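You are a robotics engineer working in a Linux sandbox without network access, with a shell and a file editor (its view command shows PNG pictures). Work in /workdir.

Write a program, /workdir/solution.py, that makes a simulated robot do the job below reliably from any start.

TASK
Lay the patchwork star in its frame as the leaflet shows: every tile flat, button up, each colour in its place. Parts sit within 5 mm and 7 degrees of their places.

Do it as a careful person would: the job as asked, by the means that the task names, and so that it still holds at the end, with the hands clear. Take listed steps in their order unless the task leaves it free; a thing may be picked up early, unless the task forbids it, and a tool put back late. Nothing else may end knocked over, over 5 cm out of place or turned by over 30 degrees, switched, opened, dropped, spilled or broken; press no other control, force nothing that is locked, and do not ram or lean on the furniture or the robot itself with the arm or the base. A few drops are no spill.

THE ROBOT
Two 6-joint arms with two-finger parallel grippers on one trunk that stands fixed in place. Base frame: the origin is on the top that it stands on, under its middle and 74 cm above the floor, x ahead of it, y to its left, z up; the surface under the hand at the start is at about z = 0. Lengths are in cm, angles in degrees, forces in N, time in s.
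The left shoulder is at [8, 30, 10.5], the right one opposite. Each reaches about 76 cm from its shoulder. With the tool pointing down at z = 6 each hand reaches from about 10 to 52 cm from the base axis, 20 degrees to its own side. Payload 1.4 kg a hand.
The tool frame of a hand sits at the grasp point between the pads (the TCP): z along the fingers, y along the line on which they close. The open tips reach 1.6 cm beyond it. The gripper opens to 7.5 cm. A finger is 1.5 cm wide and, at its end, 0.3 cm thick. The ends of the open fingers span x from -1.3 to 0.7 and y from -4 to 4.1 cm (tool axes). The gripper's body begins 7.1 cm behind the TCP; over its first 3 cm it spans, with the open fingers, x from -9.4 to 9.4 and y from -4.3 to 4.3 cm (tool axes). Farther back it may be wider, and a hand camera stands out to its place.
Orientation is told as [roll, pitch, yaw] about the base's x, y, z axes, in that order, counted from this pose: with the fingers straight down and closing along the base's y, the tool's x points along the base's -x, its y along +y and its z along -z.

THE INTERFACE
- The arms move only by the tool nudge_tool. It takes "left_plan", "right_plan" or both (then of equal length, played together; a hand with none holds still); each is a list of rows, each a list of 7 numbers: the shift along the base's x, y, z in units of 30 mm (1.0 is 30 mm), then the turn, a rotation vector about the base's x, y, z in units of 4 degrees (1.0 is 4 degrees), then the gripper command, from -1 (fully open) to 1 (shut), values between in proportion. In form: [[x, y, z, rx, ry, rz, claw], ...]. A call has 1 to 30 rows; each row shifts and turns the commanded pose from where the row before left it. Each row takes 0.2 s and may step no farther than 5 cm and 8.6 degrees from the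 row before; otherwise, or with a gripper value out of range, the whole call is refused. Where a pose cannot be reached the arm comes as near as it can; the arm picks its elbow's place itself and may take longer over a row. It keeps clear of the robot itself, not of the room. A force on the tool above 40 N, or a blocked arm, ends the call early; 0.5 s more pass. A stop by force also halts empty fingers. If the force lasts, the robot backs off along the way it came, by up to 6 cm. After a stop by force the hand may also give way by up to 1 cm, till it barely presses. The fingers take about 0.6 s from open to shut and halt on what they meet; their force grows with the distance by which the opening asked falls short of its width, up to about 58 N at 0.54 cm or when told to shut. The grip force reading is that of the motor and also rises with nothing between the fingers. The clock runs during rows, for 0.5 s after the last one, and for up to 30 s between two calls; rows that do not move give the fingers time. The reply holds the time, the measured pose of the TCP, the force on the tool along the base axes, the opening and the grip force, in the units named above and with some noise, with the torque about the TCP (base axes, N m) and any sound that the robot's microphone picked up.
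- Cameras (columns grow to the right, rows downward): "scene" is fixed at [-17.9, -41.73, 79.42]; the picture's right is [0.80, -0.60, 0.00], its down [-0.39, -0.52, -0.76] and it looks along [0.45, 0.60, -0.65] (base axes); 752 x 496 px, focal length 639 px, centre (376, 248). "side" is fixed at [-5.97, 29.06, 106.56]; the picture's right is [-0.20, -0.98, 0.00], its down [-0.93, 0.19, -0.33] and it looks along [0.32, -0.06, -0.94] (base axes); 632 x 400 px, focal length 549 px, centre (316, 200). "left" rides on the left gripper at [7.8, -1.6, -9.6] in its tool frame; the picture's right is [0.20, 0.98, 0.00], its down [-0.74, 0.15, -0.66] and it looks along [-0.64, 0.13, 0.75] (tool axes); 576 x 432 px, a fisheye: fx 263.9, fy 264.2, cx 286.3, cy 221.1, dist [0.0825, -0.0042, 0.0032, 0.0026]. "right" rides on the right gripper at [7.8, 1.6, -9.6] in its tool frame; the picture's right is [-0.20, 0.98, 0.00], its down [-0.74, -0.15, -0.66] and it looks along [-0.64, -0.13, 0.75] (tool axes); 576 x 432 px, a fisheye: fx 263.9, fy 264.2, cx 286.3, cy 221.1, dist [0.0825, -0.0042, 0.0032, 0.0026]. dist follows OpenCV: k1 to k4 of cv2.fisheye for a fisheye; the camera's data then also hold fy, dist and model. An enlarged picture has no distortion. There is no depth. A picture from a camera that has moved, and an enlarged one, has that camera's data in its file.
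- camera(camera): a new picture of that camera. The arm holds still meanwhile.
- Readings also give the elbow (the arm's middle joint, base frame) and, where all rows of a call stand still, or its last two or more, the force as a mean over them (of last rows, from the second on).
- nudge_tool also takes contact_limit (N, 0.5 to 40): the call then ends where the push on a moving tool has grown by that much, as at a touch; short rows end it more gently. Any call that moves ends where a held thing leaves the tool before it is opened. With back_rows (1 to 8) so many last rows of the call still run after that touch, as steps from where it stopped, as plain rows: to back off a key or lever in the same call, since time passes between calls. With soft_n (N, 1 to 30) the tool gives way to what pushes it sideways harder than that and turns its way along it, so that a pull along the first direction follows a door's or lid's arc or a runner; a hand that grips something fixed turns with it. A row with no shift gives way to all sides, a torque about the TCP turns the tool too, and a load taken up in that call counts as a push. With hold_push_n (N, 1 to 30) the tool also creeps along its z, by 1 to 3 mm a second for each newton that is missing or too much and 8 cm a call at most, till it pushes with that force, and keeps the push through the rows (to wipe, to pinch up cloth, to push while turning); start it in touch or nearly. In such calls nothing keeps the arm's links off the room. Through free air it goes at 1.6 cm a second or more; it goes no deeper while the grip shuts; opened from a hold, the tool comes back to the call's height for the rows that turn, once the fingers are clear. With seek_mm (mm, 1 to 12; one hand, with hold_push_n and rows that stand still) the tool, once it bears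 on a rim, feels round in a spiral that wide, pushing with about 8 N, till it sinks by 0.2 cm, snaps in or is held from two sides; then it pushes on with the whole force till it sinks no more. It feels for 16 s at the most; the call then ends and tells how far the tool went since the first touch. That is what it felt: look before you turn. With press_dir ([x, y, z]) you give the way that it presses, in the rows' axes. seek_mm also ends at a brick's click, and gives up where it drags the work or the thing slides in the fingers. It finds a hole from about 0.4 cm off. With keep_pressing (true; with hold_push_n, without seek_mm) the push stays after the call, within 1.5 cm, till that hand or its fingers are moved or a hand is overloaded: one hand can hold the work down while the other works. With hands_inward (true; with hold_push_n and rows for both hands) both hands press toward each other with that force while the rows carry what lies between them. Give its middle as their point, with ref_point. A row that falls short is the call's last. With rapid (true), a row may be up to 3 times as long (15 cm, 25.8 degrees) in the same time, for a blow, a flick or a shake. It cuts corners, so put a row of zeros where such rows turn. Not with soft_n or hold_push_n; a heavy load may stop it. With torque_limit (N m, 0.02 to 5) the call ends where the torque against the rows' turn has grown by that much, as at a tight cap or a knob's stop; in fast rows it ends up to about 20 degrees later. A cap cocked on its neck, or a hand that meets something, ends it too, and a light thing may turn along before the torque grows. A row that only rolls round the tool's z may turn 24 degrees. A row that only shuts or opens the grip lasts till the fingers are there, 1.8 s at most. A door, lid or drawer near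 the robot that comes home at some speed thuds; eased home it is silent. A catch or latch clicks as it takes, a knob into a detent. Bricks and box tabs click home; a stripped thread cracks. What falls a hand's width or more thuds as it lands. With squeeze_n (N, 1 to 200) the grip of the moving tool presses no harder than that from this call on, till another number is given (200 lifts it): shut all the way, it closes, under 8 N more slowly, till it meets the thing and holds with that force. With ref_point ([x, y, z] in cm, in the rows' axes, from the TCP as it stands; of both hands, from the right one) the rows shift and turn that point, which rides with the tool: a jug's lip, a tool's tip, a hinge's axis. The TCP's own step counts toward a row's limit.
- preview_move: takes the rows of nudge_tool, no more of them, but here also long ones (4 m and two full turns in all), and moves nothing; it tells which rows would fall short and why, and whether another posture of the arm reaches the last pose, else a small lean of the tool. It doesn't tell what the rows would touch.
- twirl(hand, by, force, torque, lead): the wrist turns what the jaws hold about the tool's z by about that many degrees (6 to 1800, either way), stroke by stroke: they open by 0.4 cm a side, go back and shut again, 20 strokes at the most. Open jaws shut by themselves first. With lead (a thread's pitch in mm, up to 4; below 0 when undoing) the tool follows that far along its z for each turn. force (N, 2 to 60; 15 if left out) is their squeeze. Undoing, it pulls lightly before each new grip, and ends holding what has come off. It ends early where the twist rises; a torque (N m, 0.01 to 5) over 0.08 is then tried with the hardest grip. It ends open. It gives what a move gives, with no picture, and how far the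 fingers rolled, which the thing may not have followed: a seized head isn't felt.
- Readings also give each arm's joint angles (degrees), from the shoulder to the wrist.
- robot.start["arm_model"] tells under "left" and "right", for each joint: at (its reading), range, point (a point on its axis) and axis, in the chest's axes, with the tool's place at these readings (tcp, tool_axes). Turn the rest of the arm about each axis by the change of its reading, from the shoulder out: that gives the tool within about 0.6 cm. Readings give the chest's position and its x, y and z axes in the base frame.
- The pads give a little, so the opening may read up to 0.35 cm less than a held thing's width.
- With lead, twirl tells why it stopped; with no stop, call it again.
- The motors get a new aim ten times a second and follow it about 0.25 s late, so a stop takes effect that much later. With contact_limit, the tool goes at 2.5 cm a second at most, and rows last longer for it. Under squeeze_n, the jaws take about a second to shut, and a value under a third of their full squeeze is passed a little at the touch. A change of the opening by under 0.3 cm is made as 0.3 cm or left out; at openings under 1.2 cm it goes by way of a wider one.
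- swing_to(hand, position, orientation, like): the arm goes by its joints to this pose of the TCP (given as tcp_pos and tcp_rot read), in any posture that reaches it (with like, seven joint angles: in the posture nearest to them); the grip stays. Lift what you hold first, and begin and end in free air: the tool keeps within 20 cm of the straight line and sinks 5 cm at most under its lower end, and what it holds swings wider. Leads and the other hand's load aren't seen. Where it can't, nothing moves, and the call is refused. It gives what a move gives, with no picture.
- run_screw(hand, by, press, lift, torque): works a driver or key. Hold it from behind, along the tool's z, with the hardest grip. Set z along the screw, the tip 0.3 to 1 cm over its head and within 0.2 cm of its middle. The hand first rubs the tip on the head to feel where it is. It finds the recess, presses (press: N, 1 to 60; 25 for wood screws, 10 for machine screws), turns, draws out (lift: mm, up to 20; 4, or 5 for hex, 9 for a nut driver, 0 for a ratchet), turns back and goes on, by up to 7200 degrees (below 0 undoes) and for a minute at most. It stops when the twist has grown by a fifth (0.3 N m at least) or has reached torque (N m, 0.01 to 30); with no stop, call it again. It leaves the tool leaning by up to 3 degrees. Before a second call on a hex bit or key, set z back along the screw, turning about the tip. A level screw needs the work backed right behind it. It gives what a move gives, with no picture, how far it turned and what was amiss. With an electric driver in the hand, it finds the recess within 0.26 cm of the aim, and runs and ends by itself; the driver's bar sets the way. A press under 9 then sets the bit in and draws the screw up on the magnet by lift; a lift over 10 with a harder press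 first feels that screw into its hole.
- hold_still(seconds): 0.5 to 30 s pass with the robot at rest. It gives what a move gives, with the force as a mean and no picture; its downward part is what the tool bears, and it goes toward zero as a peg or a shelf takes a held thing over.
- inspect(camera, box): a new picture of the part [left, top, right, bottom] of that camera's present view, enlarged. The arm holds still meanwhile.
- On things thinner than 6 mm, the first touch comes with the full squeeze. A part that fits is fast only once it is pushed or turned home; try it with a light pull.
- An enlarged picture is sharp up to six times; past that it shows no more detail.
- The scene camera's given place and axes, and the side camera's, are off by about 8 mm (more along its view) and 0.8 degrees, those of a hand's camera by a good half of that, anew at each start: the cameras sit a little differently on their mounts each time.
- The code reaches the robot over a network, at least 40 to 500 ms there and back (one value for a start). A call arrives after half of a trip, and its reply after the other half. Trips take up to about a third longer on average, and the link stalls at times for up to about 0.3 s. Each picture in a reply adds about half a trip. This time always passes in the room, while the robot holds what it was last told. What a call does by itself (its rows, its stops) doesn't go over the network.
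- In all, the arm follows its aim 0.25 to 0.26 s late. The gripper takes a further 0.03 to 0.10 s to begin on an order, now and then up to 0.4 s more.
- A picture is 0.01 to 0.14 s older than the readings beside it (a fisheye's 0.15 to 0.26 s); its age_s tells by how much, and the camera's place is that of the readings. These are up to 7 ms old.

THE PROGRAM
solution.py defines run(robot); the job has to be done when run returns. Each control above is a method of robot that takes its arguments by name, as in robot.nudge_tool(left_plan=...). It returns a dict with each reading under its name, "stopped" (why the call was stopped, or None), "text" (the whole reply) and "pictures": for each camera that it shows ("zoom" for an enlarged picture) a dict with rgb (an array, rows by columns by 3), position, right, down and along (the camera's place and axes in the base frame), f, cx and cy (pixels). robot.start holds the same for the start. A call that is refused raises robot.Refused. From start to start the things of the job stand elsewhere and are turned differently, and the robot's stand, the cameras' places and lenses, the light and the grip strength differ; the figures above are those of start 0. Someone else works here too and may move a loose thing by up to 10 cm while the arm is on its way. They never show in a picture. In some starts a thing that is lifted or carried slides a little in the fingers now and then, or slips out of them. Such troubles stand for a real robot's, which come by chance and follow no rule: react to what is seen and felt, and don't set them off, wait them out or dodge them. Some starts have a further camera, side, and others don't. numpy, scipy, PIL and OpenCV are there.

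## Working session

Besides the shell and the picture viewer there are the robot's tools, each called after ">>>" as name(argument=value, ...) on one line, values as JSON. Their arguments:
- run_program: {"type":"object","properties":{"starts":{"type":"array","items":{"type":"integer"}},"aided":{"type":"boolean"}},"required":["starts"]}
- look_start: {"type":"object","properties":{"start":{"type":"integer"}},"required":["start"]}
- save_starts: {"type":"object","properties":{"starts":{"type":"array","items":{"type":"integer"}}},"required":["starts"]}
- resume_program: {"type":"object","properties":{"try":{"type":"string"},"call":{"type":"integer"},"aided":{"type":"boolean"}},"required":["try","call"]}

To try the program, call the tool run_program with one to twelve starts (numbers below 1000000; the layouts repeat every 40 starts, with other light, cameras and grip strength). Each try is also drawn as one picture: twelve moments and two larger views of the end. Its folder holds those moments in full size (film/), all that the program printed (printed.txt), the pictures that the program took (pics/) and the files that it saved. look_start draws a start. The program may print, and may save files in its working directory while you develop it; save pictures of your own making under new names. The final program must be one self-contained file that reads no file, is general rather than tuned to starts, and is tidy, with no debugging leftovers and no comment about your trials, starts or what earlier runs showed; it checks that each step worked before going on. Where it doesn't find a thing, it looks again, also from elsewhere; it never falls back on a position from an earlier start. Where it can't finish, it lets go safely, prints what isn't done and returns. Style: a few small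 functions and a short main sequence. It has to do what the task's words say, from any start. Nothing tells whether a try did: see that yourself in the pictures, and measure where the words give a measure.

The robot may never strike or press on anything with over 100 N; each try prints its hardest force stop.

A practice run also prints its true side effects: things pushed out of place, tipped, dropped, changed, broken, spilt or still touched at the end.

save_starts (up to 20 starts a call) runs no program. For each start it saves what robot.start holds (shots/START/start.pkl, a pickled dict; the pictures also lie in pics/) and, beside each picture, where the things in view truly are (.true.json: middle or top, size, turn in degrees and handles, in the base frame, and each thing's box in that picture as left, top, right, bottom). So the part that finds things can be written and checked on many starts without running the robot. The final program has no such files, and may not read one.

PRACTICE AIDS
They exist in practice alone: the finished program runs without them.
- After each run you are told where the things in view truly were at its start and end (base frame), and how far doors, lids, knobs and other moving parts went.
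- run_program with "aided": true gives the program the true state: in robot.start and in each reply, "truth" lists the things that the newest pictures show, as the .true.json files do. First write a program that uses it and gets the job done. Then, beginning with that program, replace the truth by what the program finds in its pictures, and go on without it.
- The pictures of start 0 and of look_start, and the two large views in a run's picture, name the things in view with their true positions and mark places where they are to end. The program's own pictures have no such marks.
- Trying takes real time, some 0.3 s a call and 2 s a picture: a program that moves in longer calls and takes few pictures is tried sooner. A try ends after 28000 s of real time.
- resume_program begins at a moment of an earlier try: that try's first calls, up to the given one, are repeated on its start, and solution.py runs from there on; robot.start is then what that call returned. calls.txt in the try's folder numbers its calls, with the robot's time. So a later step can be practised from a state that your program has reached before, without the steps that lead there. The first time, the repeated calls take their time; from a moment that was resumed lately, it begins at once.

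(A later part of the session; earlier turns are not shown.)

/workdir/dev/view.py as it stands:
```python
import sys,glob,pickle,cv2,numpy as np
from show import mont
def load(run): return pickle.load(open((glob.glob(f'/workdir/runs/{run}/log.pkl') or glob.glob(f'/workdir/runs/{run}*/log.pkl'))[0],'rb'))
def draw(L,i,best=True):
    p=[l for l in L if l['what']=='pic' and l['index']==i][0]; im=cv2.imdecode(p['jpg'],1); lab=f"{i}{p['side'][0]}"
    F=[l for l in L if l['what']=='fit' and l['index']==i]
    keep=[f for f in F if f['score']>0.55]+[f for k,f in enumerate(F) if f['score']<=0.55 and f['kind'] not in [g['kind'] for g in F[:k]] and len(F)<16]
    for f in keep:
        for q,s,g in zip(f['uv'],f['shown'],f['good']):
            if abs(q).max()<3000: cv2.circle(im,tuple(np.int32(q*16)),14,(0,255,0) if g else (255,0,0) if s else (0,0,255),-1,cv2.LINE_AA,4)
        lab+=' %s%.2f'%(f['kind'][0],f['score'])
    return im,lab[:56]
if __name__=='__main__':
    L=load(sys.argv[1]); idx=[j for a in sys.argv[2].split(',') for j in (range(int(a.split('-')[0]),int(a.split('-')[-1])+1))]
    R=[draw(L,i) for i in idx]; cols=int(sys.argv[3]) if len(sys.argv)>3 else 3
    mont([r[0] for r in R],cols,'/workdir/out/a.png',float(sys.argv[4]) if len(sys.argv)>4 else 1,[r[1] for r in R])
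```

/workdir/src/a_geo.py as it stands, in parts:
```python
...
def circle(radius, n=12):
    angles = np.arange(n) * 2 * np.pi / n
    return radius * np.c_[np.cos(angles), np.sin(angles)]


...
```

```bash
cd /workdir; cat src/z_dev.py; ls dev runs shots | head -150; cat dev/mock.py
```

```text
import pickle, time, traceback
DEBUG = {}; COST = {}
LOG = []; TXT = []; STATE = dict(npic=0, t=0, calls=0)
np.set_printoptions(suppress=True, linewidth=220, precision=2)
def DEV_log(*a):
    line = f"[{STATE['calls']} p{STATE['npic']-1} t{STATE['t']:.0f}] " + ' '.join(f'{x:.2f}' if isinstance(x, float) else str(x) for x in a)
    TXT.append(line)
    if a[0] in ('TROUBLE', 'STRUCK'): print(line[:110])
def DEV_move(arm, reply):
    STATE['t'] = reply['time_s']
    extra = [k + ':' + str(v) for k, v in reply.items() if ' ' in k and not any(w in k for w in ('joint angles', 'chest', 'allow', 'mean force', 'stops so far'))]
    if extra or reply['stopped']: DEV_log('EXTRA', reply['stopped'], extra)
    LOG.append(dict(what='move', call=STATE['calls'], side=arm.side, cmd=arm.command.copy(), q=arm.joints.copy(), tool=arm.tool, lead=arm.lead.copy(), opening=arm.opening, force=reply[arm.side + '_wrist_force'], text=reply['text'] if extra else ''))
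def DEV_go(arm, tool):
    LOG.append(dict(what='go', call=STATE['calls'], side=arm.side, err=np.r_[arm.tool[:3, 3] - tool[:3, 3], to_vector(arm.tool @ inv(tool))[3:]]))
def DEV_pic(arm, data, pic):
    pic.index = STATE['npic']; STATE['npic'] += 1
    LOG.append(dict(what='pic', index=pic.index, call=STATE['calls'], side=arm.side, jpg=cv2.imencode('.jpg', data['rgb'], [1, 98, cv2.IMWRITE_JPEG_SAMPLING_FACTOR, cv2.IMWRITE_JPEG_SAMPLING_FACTOR_444])[1], data={k: v for k, v in data.items() if k != 'rgb'},
                    pose=pic.pose, tool=arm.tool, opening=arm.opening, balance=arm.balance, truth=STATE.get('truth')))
def DEV_fit(pic, kind, guess, found, score):
    LOG.append(dict(what='fit', index=pic.index, kind=kind, guess=guess, pose=found.pose, riders=found.riders, shares=found.shares, score=score,
                    uv=np.float32(DEBUG['uv']), shown=DEBUG['seen'].shown, good=DEBUG['good']))
class Spy:
    def __init__(s, robot): s.r = robot
    def __getattr__(s, k):
        v = getattr(s.r, k)
        if k in ('start', 'Refused'): return v
        def f(**kw):
            STATE['calls'] += 1; t0 = time.time(); rep = v(**kw); c = COST.setdefault(k, [0, 0]); c[0] += 1; c[1] += time.time() - t0
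            if 'truth' in rep: STATE['truth'] = rep['truth']
            return rep
        return f
_run = run
def run(robot):
    t0 = time.time()
    try: _run(Spy(robot))
    except Exception: TXT.append(traceback.format_exc()); print(TXT[-1])
    pickle.dump(LOG, open('log.pkl', 'wb')); open('log.txt', 'w').write('\n'.join(TXT) + '\n')
    print('real', int(time.time() - t0), 'cpu', int(time.process_time()), 'sim', STATE['t'], {k: (v[0], int(v[1])) for k, v in COST.items()}, 'from', time.strftime('%H:%M:%S', time.gmtime(t0)))
dev:
arm.py
base.py
cal.py
cam.py
ctl.py
det.py
det2.py
e1.py
e7.py
exp1.py
exp2.py
f1.py
fing.py
fing2.py
fr.py
fr2.py
ge.py
kin.py
leaf.py
lib.py
m1.py
m2.py
mock.py
montage.py
only.py
pk.py
plan0.py
pr2.py
probe.py
rep.py
rid.py
show.py
t1.py
t2.py
t3.py
t4.py
t5.py
t6.py
t6b.py
t7.py
t8.py
t8b.py
t_det.py
trk.py
view.py
vis.py
w1.py
w2.py

runs:
002_start1
004_start0
005_start0
005_start8
006_start0
006_start6
007_start0
008_start6
009_start0
009_start6
010_start0
010_start1
010_start6
010_start8
011_start0
011_start1
011_start6
011_start8
012_start0
012_start15
012_start22
012_start29
012_start6
012_start7
013_start11
013_start2
013_start22
013_start29
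013_start3
013_start34
013_start35
013_start4
013_start40
013_start6
013_start7
013_start9
014_start7
015_start7
mock

shots:
0
1
10
11
12
13
14
15
16
17
18
19
2
20
21
22
23
24
25
26
27
28
29
3
30
31
32
33
34
35
36
37
38
39
4
5
6
7
8
9
"""Crude offline stand-in, for logic tests only."""
import sys,glob,pickle,json,time,os
os.makedirs('/workdir/runs/mock',exist_ok=True); os.chdir('/workdir/runs/mock')
exec(compile(open('/workdir/solution.py').read(),'solution.py','exec'))
COL=dict(yellow=(225,200,70),white=(235,233,228),red=(200,40,50),blue=(40,80,170),pink=(235,150,175)); WOOD=(165,120,65)
def layout(s):
    th={}
    for f in glob.glob(f'/workdir/shots/{s}/pics/*.true.json'):
        for t in json.load(open(f))['things']: th[tuple(t['centre'])]=t
    rng=np.random.default_rng(s); T=[]
    for t in th.values():
        k=t['name'].split()[0]
        if k=='patchwork': F=flat(*t['centre'][:2],0,t['yaw'])
        else: T.append([k,flat(*t['centre'][:2],t['foot_top_z'][0],rng.uniform(0,360))])
    small=np.array([M[:2,3] for k,M in T if k in('red','blue','yellow') and M[2,3]>.2]); lo=small.min(0)
    for k,n in (('yellow',4),('white',4),('red',4),('blue',4),('pink',1)):
        for p in [lo+(7.2*i,7.6*j) for i in (3,2,1,0) for j in (0,1,2)]+[(12,0),(12,-8),(12,8)]:
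            if sum(t[0]==k for t in T)<n and all(norm(M[:2,3]-p)>5 for _,M in T): T.append([k,flat(*p,.5,rng.uniform(0,360))])
    return F,T
class Mock:
    class Refused(Exception): pass
    def __init__(s,seed,events=()):
        s.F,s.T=layout(seed); d=pickle.load(open(f'/workdir/shots/{seed}/start.pkl','rb')); s.t=0; s.events=list(events); s.n=0
        s.cmd={};s.open={};s.held={};s.data={};s.mount={}
        for h in ('left','right'):
            r=d[h+'_tcp_rot']; s.cmd[h]=flat(*d[h+'_tcp_pos'],r[2])@turn('y',r[1])@turn('x',r[0])@DOWN; s.open[h]=7.5; s.held[h]=None
            s.data[h]=d['pictures'][h]; s.mount[h]=inv(s.cmd[h])@Picture(s.data[h]).pose
        s.k={h:Arm.__new__(Arm) for h in s.cmd}
        for h,a in s.k.items(): a.base=shift(6,30 if h=='left' else -30,10.5); a.tilt=np.eye(4)
        s.q={h:s.k[h].inverse(s.cmd[h]) for h in s.cmd}
        for h,a in s.k.items(): a.tilt=from_vector(np.r_[0,0,0,np.random.default_rng(seed+len(h)).normal(0,3,2),0])
        s.start=s.reply(pictures={h:s.render(h) for h in s.cmd})
    def tool(s,h): return s.k[h].forward(s.q[h])
    def read(s,h): return s.k[h].reading(s.q[h])
    def reply(s,**kw):
        r=dict(time_s=s.t,stopped=None,text='every row'); r.update(kw)
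        for h in s.cmd:
            M=s.read(h); r[h+'_tcp_pos']=list(M[:3,3]); r[h+'_tcp_rot']=list(Rotation.from_matrix((M@DOWN)[:3,:3]).as_euler('xyz',degrees=True))
            r[h+'_gripper_width']=s.open[h]; r[h+'_wrist_force']=[0,0,0]; r[h+'_joint angles']=[0]*7
        return r
    def preview_move(s,**kw): return s.reply()
    def swing_to(s,hand,position,orientation,like=None):
        s.cmd[hand]=flat(*position,orientation[2])@turn('y',orientation[1])@turn('x',orientation[0])@DOWN; return s.reply()
    def nudge_tool(s,**kw):
        h='left' if 'left_plan' in kw else 'right'; rows=kw[h+'_plan']; s.t+=.8; assert 0<len(rows)<=30
        for r in rows:
            r=np.array(r); assert norm(r[:3])*3<=5 and norm(r[3:6])*4<=8.6 and abs(r[6])<=1; s.t+=.2
            M=s.cmd[h].copy(); M[:3,3]+=r[:3]*3; M[:3,:3]=from_vector(np.r_[0,0,0,r[3:6]*4])[:3,:3]@M[:3,:3]; s.cmd[h]=M
            c=s.k[h].inverse(s.k[h].swivel(M,s.k[h].tilt)); g=s.k[h].load(c); q=np.clip(s.q[h],c-FRICTION[1]*g,c-FRICTION[0]*g); want=(1-r[6])*3.75
            if s.held[h]:
                t,H=s.held[h]; P=s.k[h].forward(q)@H; floor=FLOOR if abs((inv(s.F)@P)[:2,3]).max()<9 else 0.
                if P[2,3]<floor: q=s.k[h].inverse(shift(z=floor-P[2,3])@s.k[h].forward(q))
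                for (k,i),S in SLOTS.items():
                    E=inv(s.F@S)@s.k[h].forward(q)@H; d=unit(ROUTE[k][-1][:2,3]); D=s.F@S
                    if k==t[0] and norm(E[:2,3])<.9 and E[2,3]<.5 and E[:2,3]@d>0: q=s.k[h].inverse(shift(*(D[:2,:2]@-E[:2,3]))@s.k[h].forward(q))
            s.q[h]=q
            if s.held[h]:
                t[1]=s.tool(h)@H
                if want>1.3: t[1]=flat(*t[1][:2,3],floor,yaw_of(t[1])); s.held[h]=None; s.open[h]=want
                elif s.events and s.events[0][0]=='slip' and s.n>=s.events[0][1] and t[1][2,3]>5:
                    s.events.pop(0); t[1]=flat(*t[1][:2,3],floor,yaw_of(t[1])); s.held[h]=None; s.open[h]=0; print('slip',t[0],t[1][:2,3]); return s.reply(stopped='lost')
            else:
                s.open[h]=want
                for t in s.T:
                    if want<1.2 and norm((s.tool(h)@shift(-.3,0,.95))[:3,3]-(t[1]@shift(z=1.8))[:3,3])<.8: s.held[h]=(t,inv(s.tool(h))@t[1]); s.open[h]=1.2; s.n+=1
        if s.events and s.events[0][0]=='move' and s.n>=s.events[0][1] and not any(s.held.values()):
            e=s.events.pop(0); e[2](s)
        return s.reply()
    def camera(s,camera): s.t+=.3; return s.reply(pictures={camera:s.render(camera)})
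    def inspect(s,camera,box): s.t+=.3; return s.reply(pictures=dict(zoom=s.render(camera,box)))
    def render(s,h,box=None):
        P=s.tool(h)@s.mount[h]; Q=s.read(h)@s.mount[h]; d=dict(s.data[h],position=Q[:3,3],right=Q[:3,0],down=Q[:3,1],along=Q[:3,2])
        if box:
            k=576/(box[2]-box[0]); d.update(rgb=np.zeros((576,576,3),np.uint8),f=d['f']*k,fy=d['f']*k,cx=(d['cx']-box[0])*k,cy=(d['cy']-box[1])*k,model=None)
        pic=Picture(d); im=np.zeros(d['rgb'].shape,np.uint8); im[:]=(105,165,130)
        def poly(M,pts,c):
            pts=moved(M,np.vstack([np.linspace(a,b,8) for a,b in sides(np.array(pts))]))
            if moved(inv(P),pts)[:,2].max()>1: cv2.fillPoly(im,[np.int32(np.clip(pic.project(pts),-5000,5000)*16)],c,cv2.LINE_AA,4)
        def body(M,pts,z0,z1,side,top):
            e=(inv(M)@P)[:3,3]
            for (a,b),o in zip(sides(pts),outside(pts,e)):
                if o>0: poly(M,[[*a,z0],[*b,z0],[*b,z1],[*a,z1]],side)
            poly(M,at_height(pts,z1),top)
        body(s.F,square(OUTER),0,RIM,(80,70,50),(170,115,85)); keep=im.copy(); poly(s.F,at_height(square(INNER),FLOOR),(100,100,104)); m=np.zeros(im.shape[:2],np.uint8)
        cv2.fillPoly(m,[np.int32(np.clip(pic.project(moved(s.F,np.vstack([np.linspace(a,b,12) for a,b in sides(at_height(square(INNER),RIM))]))),-5000,5000)*16)],1,8,4); im[m==0]=keep[m==0]
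        T=sorted(s.T,key=lambda t:(round(t[1][2,3]/.6),-apart(t[1],P)))
        for z0,z1 in ((0,SEAM),(SEAM,THICK)):
            for k,M in T:
                if M[2,3]<1.9: body(M,SHAPE[k]*(1-.01),z0,z1,WOOD if z0==0 else [.8*c for c in COL[k]],COL[k])
        for k,M in T:
            if M[2,3]>=1.9: body(M,SHAPE[k]*.99,0,SEAM,WOOD,WOOD); body(M,SHAPE[k]*.99,SEAM,THICK,[.8*c for c in COL[k]],COL[k])
            body(M,circle(.7),THICK,BUTTON_TOP,[.7*c for c in COL[k]],[.8*c for c in COL[k]])
        rim=np.array([[-3.24,.1,-1.49],[-2.03,.03,-.07],[-.54,0,1.55],[.41,0,1.56],[.62,.2,1.63],[.58,.74,-1.16],[.59,1.52,-3.04],[-3,1.5,-4]])+[0,s.open[h]/2,0]
        for g in (1,-1): poly(s.tool(h),rim*[1,g,1],(45,45,45))
        if not box: im[350:]=50
        d['rgb']=np.uint8(np.clip(cv2.GaussianBlur(im,(0,0),.7)+np.random.normal(0,1.5,im.shape),0,255)); return d
    def verdict(s):
        out=[]
        for slot,M in SLOTS.items():
            E=[inv(s.F@M)@t[1] for t in s.T if t[0]==slot[0]]; E=min(E,key=lambda E:norm(E[:2,3])); y=SYMMETRY[slot[0]]
            out.append((norm(E[:2,3]),abs((yaw_of(E)+y/2)%y-y/2)))
        return np.max(out,0)
if __name__=='__main__':
    m=Mock(int(sys.argv[1]),eval(sys.argv[2]) if len(sys.argv)>2 else ()); run(m); print('verdict',m.verdict())
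```

View /workdir/start0/pics/000_scene.png

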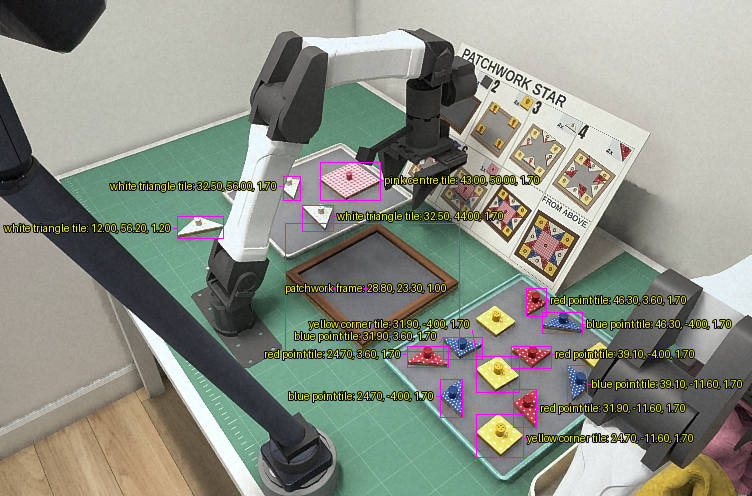

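View /workdir/start0/pics/000_side.png

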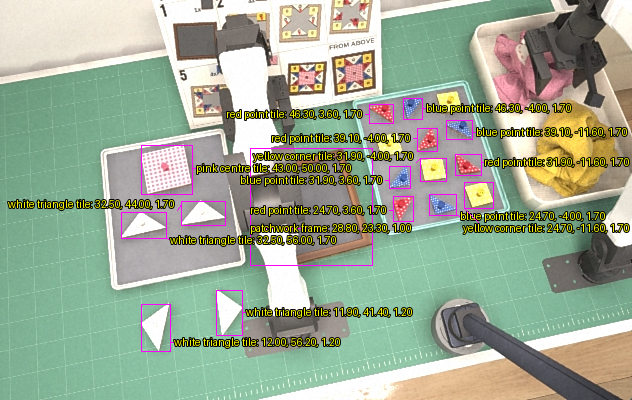

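```bash
cd /workdir; cat > dev/lay.py <<'E'
import glob,json,numpy as np,cv2
im=np.full((900,1500,3),255,np.uint8)
C=dict(yellow=(0,180,220),white=(120,120,120),red=(0,0,255),blue=(255,0,0),pink=(200,100,255))
for s in range(40):
    th={}
    for f in glob.glob(f'/workdir/shots/{s}/pics/*.true.json'):
        for t in json.load(open(f))['things']: th[tuple(t['centre'])]=t
    F=[t for t in th.values() if t['name'].startswith('patch')][0]; fx,fy=F['centre'][:2]
    near=[]
    for t in th.values():
        k=t['name'].split()[0]
        if k in C:
            x,y=t['centre'][:2]
            cv2.circle(im,(int(750-y*9),int(430-x*7.5)),3,C[k],-1)
            cv2.circle(im,(int(750-(y-fy)*9),int(880-x*7.5)),3,C[k],-1)
            r=min(np.hypot(x-6,y-30),np.hypot(x-6,y+30)); m=np.hypot(x,y)
            if r<15 or m<14 or r>47: near.append(f'{k[0]}({x:.0f},{y:.0f}) r{r:.0f} m{m:.0f}')
    print(s,f'{fx:.0f},{fy:.0f},{F["yaw"]:.0f}',len(th),*near)
for y in (30,-30,0): cv2.circle(im,(750-y*9,int(430-(6 if y else 0)*7.5)),30,(0,0,0),1)
for y in range(-80,81,10): cv2.putText(im,str(y),(740-y*9,450),0,.4,(0,0,0))
for x in range(0,51,10):
    for o in (430,880): cv2.putText(im,str(x),(0,int(o-x*7.5)),0,.4,(0,0,0))
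cv2.imwrite('/workdir/out/a.png',im)
E
python dev/lay.py
```

```text
0 29,23,-177 16 r(46,4) r48 m46 b(46,-4) r48 m46 w(12,41) r13 m43
1 30,4,-91 16 w(12,17) r14 m20
2 31,3,-92 16
3 33,23,-98 16 r(46,4) r48 m46 b(46,-4) r48 m46 y(14,-1) r30 m14
4 26,28,-90 16 y(3,11) r19 m12
5 26,29,-85 16
6 25,-1,-89 16 b(20,-29) r14 m35 w(20,31) r14 m37 w(4,16) r14 m17
7 28,29,-97 16 y(2,10) r20 m10
8 30,13,-83 16
9 25,-2,-83 16 b(20,-29) r14 m35 w(20,31) r14 m37
10 27,27,-93 16
11 34,-2,-96 16 w(17,30) r11 m34 y(12,-18) r13 m22
12 30,14,-86 16 w(15,39) r13 m42
13 28,8,-93 16 w(20,28) r14 m35 y(20,-27) r14 m33
14 31,13,-93 16 w(14,40) r13 m42
15 32,3,-87 16 w(16,34) r11 m38 w(14,21) r12 m25
16 30,3,-90 16
17 31,2,-94 16
18 30,12,-87 16 w(13,42) r13 m44 y(12,-6) r25 m13
19 30,-8,-91 16 w(15,22) r12 m27 w(10,7) r23 m12
20 30,3,-98 16 y(11,-17) r14 m20
21 34,23,90 16 r(46,4) r48 m46 b(46,-4) r48 m46 y(8,7) r23 m10
22 30,-6,-96 16 y(15,-30) r9 m34
23 30,8,-82 16 w(13,38) r11 m41
24 31,22,-91 16 r(46,4) r48 m46 b(46,-4) r48 m46
25 34,3,-100 16
26 30,13,-88 16 y(10,-3) r27 m10
27 25,28,-95 16 w(8,44) r14 m45
28 30,4,-85 16 w(12,19) r13 m23
29 27,-17,82 16 w(8,10) r20 m12
30 29,-7,94 16 r(20,-26) r14 m33 b(20,-34) r14 m39 w(20,26) r15 m33 w(7,10) r20 m12
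31 30,2,-93 16
32 33,23,-180 16 r(46,4) r48 m46 b(46,-4) r48 m46
33 32,21,-89 16 r(46,4) r48 m46 b(46,-4) r48 m46
34 33,-16,-87 16 w(11,-1) r30 m11
35 30,-2,-87 16 b(20,-29) r14 m35 w(18,34) r12 m38 w(4,14) r17 m14
36 33,24,-89 16 r(46,4) r48 m46 b(46,-4) r48 m46
37 32,24,178 16 r(46,4) r48 m46 b(46,-4) r48 m46
38 30,8,-95 16
39 32,22,-91 16 r(46,4) r48 m46 b(46,-4) r48 m46 y(11,-2) r29 m12
```

View /workdir/out/a.png

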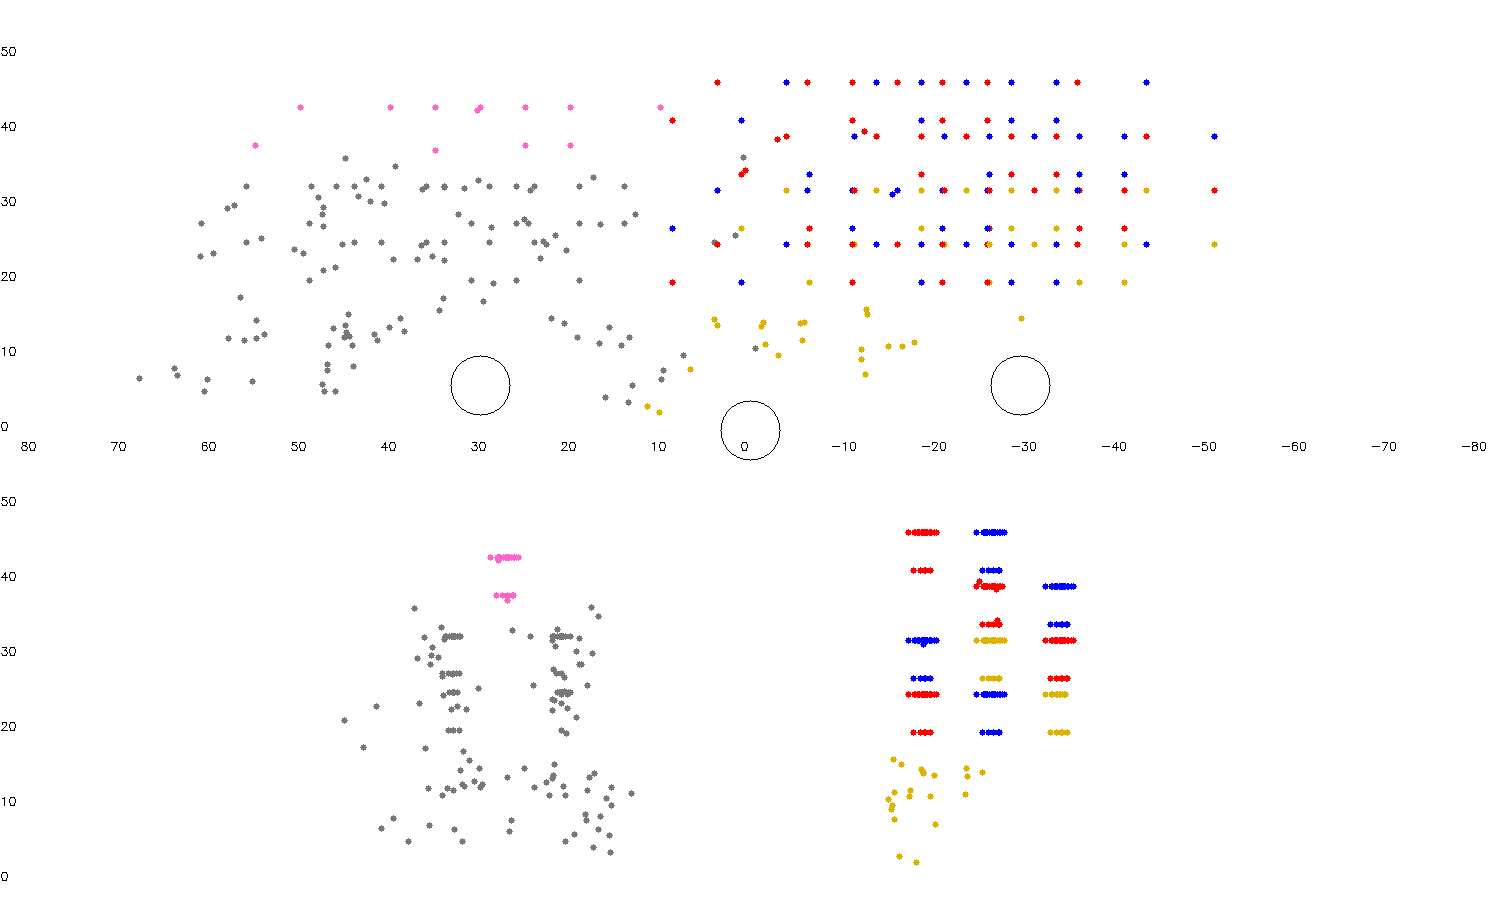

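```bash
cd /workdir; cat dev/ge.py; cd dev; timeout 300 python ge.py 013; cd ..; grep -h plan runs/013_start*/log.txt | awk '{print $10}' | sort | uniq -c; for s in 3 34 4; do echo == $s; grep -E "plan|TROUBLE" runs/013_start$s/log.txt | cut -c1-130; done
```

```text
from lib import *
import view,sys
rows=[]
for f in sorted(glob.glob(f'/workdir/runs/{sys.argv[1]}_start*/log.pkl')):
    L=pickle.load(open(f,'rb')); last=None;n=0
    for l in L:
        if l['what']=='move': last=l; n+=1
        elif l['what']=='go':
            if n and last['tool'][2,3]>4.3 or n and last['opening']>2.5 and last['tool'][2,3]<4.3:
                rows.append([last['q'][2],norm(last['tool'][:2,3]-[6,30 if last['side']=='left' else -30]),norm(l['err'][:2]),abs(l['err'][2]),norm(l['err'][3:]),last['q'][3]])
            n=0
        else: n=0
R=np.array(rows)
for a,b in zip([0,20,30,40,50,60,80,100,120,140],[20,30,40,50,60,80,100,120,140,170]):
    S=R[(R[:,0]>=a)&(R[:,0]<b)]
    if len(S): print(a,b,len(S),'r',S[:,1].mean().round(),'q3 %.0f'%S[:,5].mean(),'xy',np.percentile(S[:,2],[50,90,100]),'z',np.percentile(S[:,3],[50,90,100]),'rot',np.percentile(S[:,4],[50,90]))
a=Arm.__new__(Arm); a.base=shift(6,30,10.5); a.tilt=np.eye(4); a.sign=1
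for lean in (0,8,16,24,30):
    for roll in (0,90):
        print(lean,roll,[ '%d:%.0f/%.0f'%(r,*a.inverse(shift(6+r,30,3.2)@turn('y',-lean)@turn('z',roll)@DOWN)[2:4]) for r in range(38,62,3)])
0 20 56 r 52.0 q3 0 xy [0.18 0.63 2.02] z [0.34 0.94 1.97] rot [1.24 4.79]
20 30 50 r 48.0 q3 4 xy [0.17 0.5  1.16] z [0.21 0.77 1.33] rot [0.85 3.37]
30 40 94 r 43.0 q3 6 xy [0.12 0.33 0.62] z [0.14 0.44 0.99] rot [ 0.62 15.68]
40 50 105 r 42.0 q3 0 xy [0.12 0.25 0.61] z [0.12 0.35 0.82] rot [0.31 0.59]
50 60 87 r 40.0 q3 -4 xy [0.1  0.2  0.37] z [0.09 0.27 0.64] rot [0.29 0.48]
60 80 323 r 35.0 q3 -9 xy [0.1  0.2  0.54] z [0.07 0.21 0.47] rot [0.25 0.46]
80 100 323 r 29.0 q3 -15 xy [0.1  0.22 0.49] z [0.06 0.16 0.37] rot [0.26 0.42]
100 120 249 r 21.0 q3 -17 xy [0.1  0.19 0.56] z [0.06 0.15 0.4 ] rot [0.25 0.5 ]
120 140 79 r 15.0 q3 -17 xy [0.1  0.23 0.53] z [0.06 0.14 0.19] rot [0.26 0.55]
0 0 ['38:64/-10', '41:51/-5', '44:34/2', '47:0/19', '50:0/18', '53:0/17', '56:0/16', '59:0/15']
0 90 ['38:79/-16', '41:69/-12', '44:57/-8', '47:42/-1', '50:18/10', '53:0/18', '56:0/17', '59:0/16']
8 0 ['38:76/-22', '41:65/-18', '44:53/-13', '47:36/-6', '50:0/11', '53:0/10', '56:0/9', '59:0/8']
8 90 ['38:89/-27', '41:80/-24', '44:70/-21', '47:59/-17', '50:44/-11', '53:23/-1', '56:0/10', '59:0/9']
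16 0 ['38:86/-34', '41:77/-31', '44:67/-27', '47:55/-22', '50:39/-15', '53:8/-1', '56:0/2', '59:0/1']
16 90 ['38:99/-39', '41:91/-37', '44:82/-34', '47:72/-31', '50:61/-26', '53:47/-21', '56:28/-12', '59:0/1']
24 0 ['38:96/-45', '41:88/-43', '44:79/-40', '47:69/-37', '50:57/-32', '53:42/-26', '56:18/-14', '59:0/-6']
24 90 ['38:108/-51', '41:101/-49', '44:93/-47', '47:84/-45', '50:74/-41', '53:63/-37', '56:50/-31', '59:32/-23']
30 0 ['38:104/-54', '41:96/-52', '44:88/-50', '47:78/-47', '50:68/-43', '53:56/-39', '56:41/-32', '59:13/-19']
30 90 ['38:115/-60', '41:108/-59', '44:100/-57', '47:92/-55', '50:83/-52', '53:73/-48', '56:62/-44', '59:48/-38']
      3 -15
      1 -30
    184 0
     11 16
      6 8
== 3
[42 p10 t106] plan left 0.21 tried 1 lean 0 [ 39.08   5.42   0.36 176.12] [-1.58  0.92  2.84]
[74 p19 t152] plan left 0.07 tried 1 lean 0 [  14.14   -0.23    0.37 -135.53] [-15.6    1.    -0.03]
[104 p27 t197] plan left 0.27 tried 1 lean 0 [30.7  -3.01  0.36 -6.09] [  0.36   1.09 -11.29]
[141 p38 t258] plan right 0.41 tried 1 lean 0 [ 46.3  -11.16   0.55 -94.3 ] [-2.44  1.49  1.06]
[169 p40 t311] plan left 0.06 tried 1 lean 0 [ 13.69  -0.18   0.15 -60.11] [-15.77   0.97  14.26]
[202 p49 t362] plan left 0.05 tried 1 lean 0 [30.33 42.63  0.45 54.76] [-17.81   1.33  11.48]
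[231 p59 t402] plan left 0.22 tried 1 lean 0 [32.22 55.7   0.47 92.39] [ -8.92   1.86 -23.55]
[261 p67 t448] plan left 0.12 tried 1 lean 0 [  24.2    58.49    0.4  -139.14] [-13.2    1.24 -27.67]
[290 p75 t494] plan left 0.40 tried 1 lean 0 [  16.22   43.47    0.23 -114.53] [-19.68   0.29 -51.15]
[320 p83 t543] plan left 0.06 tried 1 lean 0 [  25.96    5.27    0.48 -177.19] [-14.7    0.82  21.62]
[350 p93 t584] plan left 3.30 tried 1 lean 16 [47.52  2.95  0.35 88.25] [-6.66  9.52 31.04]
[384 p101 t636] plan left 1.22 tried 1 lean 8 [38.49 -4.17  0.51 -0.74] [-0.96  3.38 15.36]
[417 p110 t688] plan left 1.17 tried 1 lean 8 [ 29.52  -9.53   0.39 -96.02] [-1.86  4.34 22.6 ]
[454 p121 t743] plan left 0.10 tried 1 lean 0 [29.96  3.8   0.41 -6.31] [-10.1    1.72  10.89]
[491 p132 t796] plan left 0.13 tried 1 lean 0 [ 22.59  -1.86   0.32 -89.04] [-10.38   1.21  17.13]
[531 p143 t861] plan right 0.43 tried 1 lean 0 [ 40.07 -11.84   0.36  89.82] [-14.42   2.02  29.63]
[556 p145 t909] plan left 0.08 tried 1 lean 0 [13.58 -0.03 -0.01 59.98] [-16.28   0.89 -12.1 ]
[592 p155 t974] plan right 1.49 tried 1 lean 0 [ 47.69  -2.61   0.44 174.93] [  0.8    1.1  -93.36]
[603 p157 t993] TROUBLE the fingers do not get to the blue tile
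[619 p159 t1029] plan right 1.73 tried 1 lean 0 [ 47.67  -2.1    0.28 175.92] [ 2.04  1.48 92.92]
[648 p161 t1084] plan left 0.23 tried 1 lean 0 [13.61 -0.01  0.2  89.98] [-16.41   1.04  41.31]
[677 p169 t1132] plan left 0.28 tried 1 lean 0 [43.15 49.82  0.33  3.37] [-0.53  1.53 -8.27]
== 34
[29 p7 t66] plan right 0.15 tried 1 lean 0 [ 24.56 -52.1    0.53 -87.81] [-22.51   0.81  -6.53]
[59 p15 t108] plan right 0.61 tried 1 lean 0 [ 46.14 -52.43   0.46 -92.82] [ 1.56  1.   38.51]
[89 p23 t149] plan right 0.06 tried 1 lean 0 [  39.21  -37.13    0.36 -179.01] [-18.05   0.93  12.07]
[120 p33 t186] plan right 0.03 tried 1 lean 0 [ 31.9  -44.59   0.42  -4.88] [-21.16   1.45 -17.33]
[168 p47 t257] plan right 0.15 tried 4 lean 0 [  9.9   -0.27   0.38 135.56] [-22.95   2.41 -31.56]
[205 p59 t306] plan right 0.28 tried 1 lean 0 [ 25.91   0.44   0.34 160.81] [-16.62   1.34 -41.18]
[237 p67 t351] plan left 1.49 tried 1 lean 8 [11.88 13.1   0.18 34.51] [-26.56   5.16  41.47]
[277 p77 t413] plan right 2.13 tried 1 lean 0 [26.99 16.32  0.51 23.93] [  2.58   1.17 104.17]
[311 p85 t465] plan right 0.02 tried 1 lean 0 [ 30.63 -51.12   0.52 -94.91] [-18.7    0.96  -7.88]
[342 p96 t505] plan right 0.13 tried 1 lean 0 [ 39.45 -15.67   1.47 -86.19] [-13.41   1.92  -3.18]
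[361 p102 t526] plan right 0.16 tried 1 lean 0 [  25.46  -35.74    0.45 -178.09] [-23.72   1.28 -21.42]
[387 p110 t561] plan right 0.11 tried 1 lean 0 [ 38.17 -45.66   0.43   0.89] [-16.06   1.61 -15.67]
[419 p120 t602] plan right 0.39 tried 1 lean 0 [ 47.19 -38.22   0.44  87.43] [ -7.42   1.72 -32.6 ]
[450 p128 t646] plan right 0.20 tried 1 lean 0 [ 39.9  -53.32   0.36  91.05] [-8.09  1.49 -8.04]
[481 p136 t691] plan right 0.07 tried 1 lean 0 [ 23.52 -43.48   0.44 -87.83] [-24.13   1.65 -16.13]
[512 p145 t736] plan right 0.13 tried 1 lean 0 [ 30.73 -37.65   0.37  -5.45] [-23.15   1.39 -15.05]
[538 p153 t772] plan right 0.41 tried 1 lean 0 [ 47.31 -44.     0.32 177.05] [ -4.16   1.76 -26.22]
[575 p162 t830] plan left 0.69 tried 1 lean 0 [42.55  9.38  0.59 93.33] [-7.76  0.65  2.77]
[578 p163 t836] TROUBLE the pink tile is no longer where it lay
[596 p168 t860] plan right 3.37 tried 1 lean 16 [34.7  13.77  0.51  1.55] [-12.33  -1.08  -9.91]
[612 p171 t889] TROUBLE the pink tile is not to be seen in the hand
[641 p177 t936] plan left 3.66 tried 1 lean 16 [34.56 15.33  3.02  0.66] [-30.38  -6.32 -31.22]
[733 p201 t1065] TROUBLE the pink tile does not go into its place
[771 p207 t1128] plan right 3.39 tried 1 lean 16 [34.56 14.15  0.55  2.07] [-12.63  -1.14  -9.77]
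== 4
[79 p12 t142] plan left 0.83 tried 16 lean 0 [  2.24  10.86   0.32 166.  ] [-21.55  -0.8  -96.53]
[112 p20 t229] plan left 0.48 tried 1 lean 0 [33.99  8.44  0.39 -0.79] [-15.59  -0.99  19.16]
[140 p28 t277] plan left 0.07 tried 1 lean 0 [ 26.47   1.2    0.39 -96.84] [-16.15  -0.85  15.55]
[179 p37 t354] plan left 2.52 tried 1 lean 0 [40.59 -6.31  0.54  2.51] [  6.34  -0.58 -96.62]
[191 p39 t379] TROUBLE the fingers do not get to the yellow tile
[203 p40 t413] plan left 2.11 tried 1 lean 0 [40.99 -5.71  0.5   2.7 ] [  4.1   -0.72 -97.27]
[248 p55 t489] plan left 0.13 tried 1 lean 0 [ 5.16 48.36  0.36 69.22] [-22.83  -0.85  29.56]
[284 p63 t556] plan left 1.70 tried 1 lean 0 [26.84 61.84  0.45 89.72] [-12.01  -0.58 -11.11]
[317 p73 t613] plan left 0.18 tried 1 lean 0 [19.08 49.36  0.45 83.64] [-23.22  -0.98  10.19]
[348 p81 t668] plan left 0.53 tried 1 lean 0 [ 7.04 64.57  0.29 57.9 ] [-18.24  -1.02  53.64]
[380 p89 t729] plan left 0.04 tried 1 lean 0 [  20.16    9.63    0.46 -179.37] [-22.5   -0.81 -16.95]
[411 p97 t780] plan left 0.74 tried 1 lean 0 [34.16 -0.9   0.46 47.07] [-6.85 -0.8  31.49]
[418 p99 t792] TROUBLE the red tile is not under the fingers
[430 p100 t825] plan left 0.67 tried 1 lean 0 [31.06  4.66  0.67 67.54] [-14.73  -0.71  47.65]
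[462 p110 t879] plan left 0.48 tried 1 lean 0 [42.01  7.14  0.45 85.27] [ -4.8   -1.31 -30.07]
[495 p118 t938] plan left 0.42 tried 1 lean 0 [ 26.24  -5.42   0.49 -89.04] [-8.66 -1.01 28.1 ]
[524 p126 t990] plan left 0.04 tried 1 lean 0 [24.93  8.01  0.57  1.12] [-18.32  -0.83  -8.87]
[555 p134 t1045] plan left 0.05 tried 1 lean 0 [ 18.45   2.05   0.36 -89.74] [-20.02  -0.63 -21.29]
[588 p143 t1103] plan left 0.55 tried 1 lean 0 [  41.83    3.41    0.38 -178.51] [ -1.    -0.95 -34.31]
[619 p151 t1158] plan left 1.92 tried 1 lean 8 [35.35 -6.52  0.29 96.34] [-3.62 -1.   11.35]
[654 p159 t1222] plan left 0.25 tried 1 lean 0 [37.49 55.42  0.36  0.64] [-9.39 -0.11 -7.55]
```

```bash
cd /workdir; head -60 runs/013_start40/log.txt | cut -c1-260; echo; grep -E "EXTRA|TROUBLE" runs/013_start{2,9,7}/log.txt | cut -c1-300 | head -30; cat dev/probe.py; tail -30 runs/015_start7/printed.txt | cut -c1-250
```

```text
[5 p2 t9] frame left [28.95 22.8   0.27 -0.   -0.    4.22] 0.90 tilt [-0.05  0.72]
[5 p2 t9] laid
[11 p3 t27] frame right [29.71 21.16  1.21  0.    0.01  3.74] 0.73 tilt [-5.04 -1.36]
[17 p4 t41] frame left [28.96 23.16 -0.    0.   -0.    4.29] 0.92 tilt [-1.09  1.36]
[20 p5 t47] search [20. 32.] [3, 2, 4, 3, 0]
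[23 p6 t54] search [40. 48.] [3, 3, 4, 3, 1]
[26 p7 t62] search [ 4. 52.] [3, 4, 4, 3, 1]
[30 p8 t75] search [ 4. 20.] [3, 4, 4, 3, 1]
[33 p8 t80] EXTRA None ["left hand out of reach, approached as far as the arm can:row 5 (row 5: the arm would meet the robot's body; short by 1.3 cm and 4.0 degrees)"]
[35 p8 t80] TROUBLE the left arm was held up (None)
[37 p8 t83] EXTRA None ["left hand out of reach, approached as far as the arm can:row 4 (row 4: the arm would meet the robot's body; short by 1.0 cm and 1.0 degrees)"]
[39 p8 t83] TROUBLE the left arm was held up (None)
[42 p8 t83] plan left 0.47 tried 1 lean 0 [39.56  3.24  0.66  2.68] [-5.68  2.14 -2.65]
[44 p8 t87] EXTRA None ["left hand out of reach, approached as far as the arm can:row 1 (row 1: the arm would meet the robot's body; short by 0.7 cm and 1.0 degrees)"]
[46 p8 t87] TROUBLE the left arm was held up (None)
[49 p8 t87] plan left 0.47 tried 1 lean 0 [39.56  3.24  0.66  2.68] [-5.68  2.14 -2.65]
[51 p8 t90] EXTRA None ["left hand out of reach, approached as far as the arm can:row 1 (row 1: the arm would meet the robot's body; short by 0.9 cm and 1.0 degrees)"]
[53 p8 t90] TROUBLE the left arm was held up (None)
[56 p8 t90] plan left 0.47 tried 1 lean 0 [39.56  3.24  0.66  2.68] [-5.68  2.14 -2.65]
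[58 p8 t94] EXTRA None ["left hand out of reach, approached as far as the arm can:row 1 (row 1: the arm would meet the robot's body; short by 0.8 cm and 1.0 degrees)"]
[60 p8 t94] TROUBLE the left arm was held up (None)
[63 p8 t94] plan left 0.47 tried 1 lean 0 [39.56  3.24  0.66  2.68] [-5.68  2.14 -2.65]
[65 p8 t97] EXTRA None ["left hand out of reach, approached as far as the arm can:row 1 (row 1: the arm would meet the robot's body; short by 0.8 cm and 1.0 degrees)"]
[67 p8 t97] TROUBLE the left arm was held up (None)
[70 p8 t97] plan left 0.47 tried 1 lean 0 [39.56  3.24  0.66  2.68] [-5.68  2.14 -2.65]
[72 p8 t101] EXTRA None ["left hand out of reach, approached as far as the arm can:row 1 (row 1: the arm would meet the robot's body; short by 0.8 cm and 1.0 degrees)"]
[74 p8 t101] TROUBLE the left arm was held up (None)
[77 p8 t101] plan left 0.47 tried 1 lean 0 [39.56  3.24  0.66  2.68] [-5.68  2.14 -2.65]
[79 p8 t105] EXTRA None ["left hand out of reach, approached as far as the arm can:row 1 (row 1: the arm would meet the robot's body; short by 0.8 cm and 1.0 degrees)"]
[81 p8 t105] TROUBLE the left arm was held up (None)
[84 p8 t105] plan left 0.47 tried 1 lean 0 [39.56  3.24  0.66  2.68] [-5.68  2.14 -2.65]
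[86 p8 t108] EXTRA None ["left hand out of reach, approached as far as the arm can:row 1 (row 1: the arm would meet the robot's body; short by 0.9 cm and 1.0 degrees)"]
[88 p8 t108] TROUBLE the left arm was held up (None)
[91 p8 t108] plan left 0.47 tried 1 lean 0 [39.56  3.24  0.66  2.68] [-5.68  2.14 -2.65]
[93 p8 t112] EXTRA None ["left hand out of reach, approached as far as the arm can:row 1 (row 1: the arm would meet the robot's body; short by 0.9 cm and 1.0 degrees)"]
[95 p8 t112] TROUBLE the left arm was held up (None)
[98 p8 t112] plan left 0.47 tried 1 lean 0 [39.56  3.24  0.66  2.68] [-5.68  2.14 -2.65]
[100 p8 t116] EXTRA None ["left hand out of reach, approached as far as the arm can:row 1 (row 1: the arm would meet the robot's body; short by 0.9 cm and 1.0 degrees)"]
[102 p8 t116] TROUBLE the left arm was held up (None)
[105 p8 t116] plan left 0.47 tried 1 lean 0 [39.56  3.24  0.66  2.68] [-5.68  2.14 -2.65]
[107 p8 t119] EXTRA None ["left hand out of reach, approached as far as the arm can:row 1 (row 1: the arm would meet the robot's body; short by 0.9 cm and 1.0 degrees)"]
[109 p8 t119] TROUBLE the left arm was held up (None)
[112 p8 t119] plan left 0.47 tried 1 lean 0 [39.56  3.24  0.66  2.68] [-5.68  2.14 -2.65]
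[114 p8 t123] EXTRA None ["left hand out of reach, approached as far as the arm can:row 1 (row 1: the arm would meet the robot's body; short by 0.9 cm and 1.0 degrees)"]
[116 p8 t123] TROUBLE the left arm was held up (None)

runs/013_start2/log.txt:[481 p126 t751] EXTRA None ["left hand out of reach, approached as far as the arm can:row 2 (row 2: the arm would meet the robot's body; short by 0.5 cm and 0.0 degrees)"]
runs/013_start2/log.txt:[483 p126 t751] TROUBLE the left arm was held up (None)
runs/013_start9/log.txt:[412 p116 t661] EXTRA None ["right hand out of reach, approached as far as the arm can:row 5 (row 5: the arm would meet the robot's body; short by 2.1 cm and 5.0 degrees)"]
runs/013_start9/log.txt:[414 p116 t661] TROUBLE the right arm was held up (None)
runs/013_start9/log.txt:[452 p127 t721] TROUBLE the blue tile is no longer where it lay
runs/013_start7/log.txt:[104 p30 t131] TROUBLE the yellow tile needs another grip
runs/013_start7/log.txt:[410 p33 t173] TROUBLE the yellow tile needs another grip
runs/013_start7/log.txt:[723 p35 t194] TROUBLE a yellow tile is out of reach
runs/013_start7/log.txt:[1034 p40 t270] EXTRA None ["left hand out of reach, approached as far as the arm can:row 3 (row 3: the arm would meet the robot's body; short by 0.6 cm and 0.0 degrees)"]
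runs/013_start7/log.txt:[1036 p40 t270] TROUBLE the left arm was held up (None)
runs/013_start7/log.txt:[1043 p40 t273] EXTRA None ["left hand out of reach, approached as far as the arm can:row 2 (row 2: the arm would meet the robot's body; short by 0.8 cm and 6.0 degrees)"]
runs/013_start7/log.txt:[1045 p40 t273] TROUBLE the left arm was held up (None)
runs/013_start7/log.txt:[1099 p53 t345] TROUBLE the yellow tile is no longer where it lay
runs/013_start7/log.txt:[1396 p59 t410] TROUBLE the yellow tile needs another grip
runs/013_start7/log.txt:[1697 p61 t432] TROUBLE a yellow tile is out of reach
runs/013_start7/log.txt:[2004 p64 t501] EXTRA None ["left hand out of reach, approached as far as the arm can:row 2 (row 2: the arm would meet the robot's body; short by 0.5 cm and 1.0 degrees)"]
runs/013_start7/log.txt:[2006 p64 t501] TROUBLE the left arm was held up (None)
runs/013_start7/log.txt:[2010 p64 t504] EXTRA stopped in row 6 (left hand): the arm was blocked (arm near the robot's body); the commanded pose is now the measured one ["stopped in row 6 (left hand):the arm was blocked (arm near the robot's body); the commanded pose is now the measured one"]
runs/013_start7/log.txt:[2012 p64 t504] TROUBLE the left arm was held up (stopped in row 6 (left hand): the arm was blocked (arm near the robot's body); the commanded pose is now the measured one)
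runs/013_start7/log.txt:[2018 p64 t507] EXTRA None ['left hand out of reach, approached as far as the arm can:row 5 (row 5: joint 4 at its end (1 is at the shoulder); short by 0.8 cm and 0.0 degrees)']
runs/013_start7/log.txt:[2020 p64 t507] TROUBLE the left arm was held up (None)
runs/013_start7/log.txt:[2322 p67 t535] TROUBLE a yellow tile is out of reach
runs/013_start7/log.txt:[2628 p71 t598] TROUBLE the yellow tile needs another grip
runs/013_start7/log.txt:[2696 p71 t604] EXTRA None ["left hand out of reach, approached as far as the arm can:row 2 (row 2: the arm would meet the robot's body; short by 0.9 cm and 0.0 degrees)"]
runs/013_start7/log.txt:[2698 p71 t604] TROUBLE the left arm was held up (None)
runs/013_start7/log.txt:[3008 p72 t619] TROUBLE a yellow tile is out of reach
runs/013_start7/log.txt:[3322 p78 t703] TROUBLE the yellow tile needs another grip
runs/013_start7/log.txt:[3633 p80 t724] TROUBLE a yellow tile is out of reach
runs/013_start7/log.txt:[3939 p84 t786] TROUBLE the yellow tile needs another grip

def run(robot):
    arm = Arm(robot, 'left'); out = []
    def probe(tag, poses):
        qs = [arm.inverse(M) for M in poses]
        ok = [(np.minimum(q - LOWEST, HIGHEST - q) > 1).all() for q in qs]
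        n = ok.index(False) if False in ok else len(ok)
        if n < 3: return
        up = arm.solve(shift(z=16 - poses[0][2, 3]) @ poses[0])
        path = list(np.linspace(arm.command, up, 5)) + qs[:n]
        text = robot.preview_move(left_plan=arm.rows(path).tolist())['text']
        out.append((tag, poses[:n], text))
    def ring(name, zs, leans):
        for z, (lean, side), roll in product(zs, leans, range(-105, 106, 30)):
            poses = [arm.facing(flat(0, 0, z, 77) @ shift(r)) @ turn('x', side) @ turn('y', -lean) @ turn('z', roll) @ DOWN for r in np.arange(14.5, 4, -0.5)]
            probe(('mast', name, z, (lean, side), roll), poses)
    ring('open', (1,), [(0, 0), (16, 0)])
    arm.claw = 1 - 2 * NARROW / WIDE
    ring('rows', (1,), [(0, 0), (16, 0)])
    arm.grip(NARROW)
    ring('real', (1, 6), [(0, 0), (8, 0), (16, 0), (24, 0), (0, 20), (0, -20), (16, 20), (16, -20)])
    for z, lean, roll in product((1,), (0, -15, -30), range(-105, 106, 30)):
        probe(('base', 'real', z, (lean, 0), roll), [shift(6 + r, 30, z) @ turn('y', -lean) @ turn('z', roll) @ DOWN for r in np.arange(22, 3, -0.8)])
    pickle.dump(out, open('probe.pkl', 'wb')); print(len(out))
184
```

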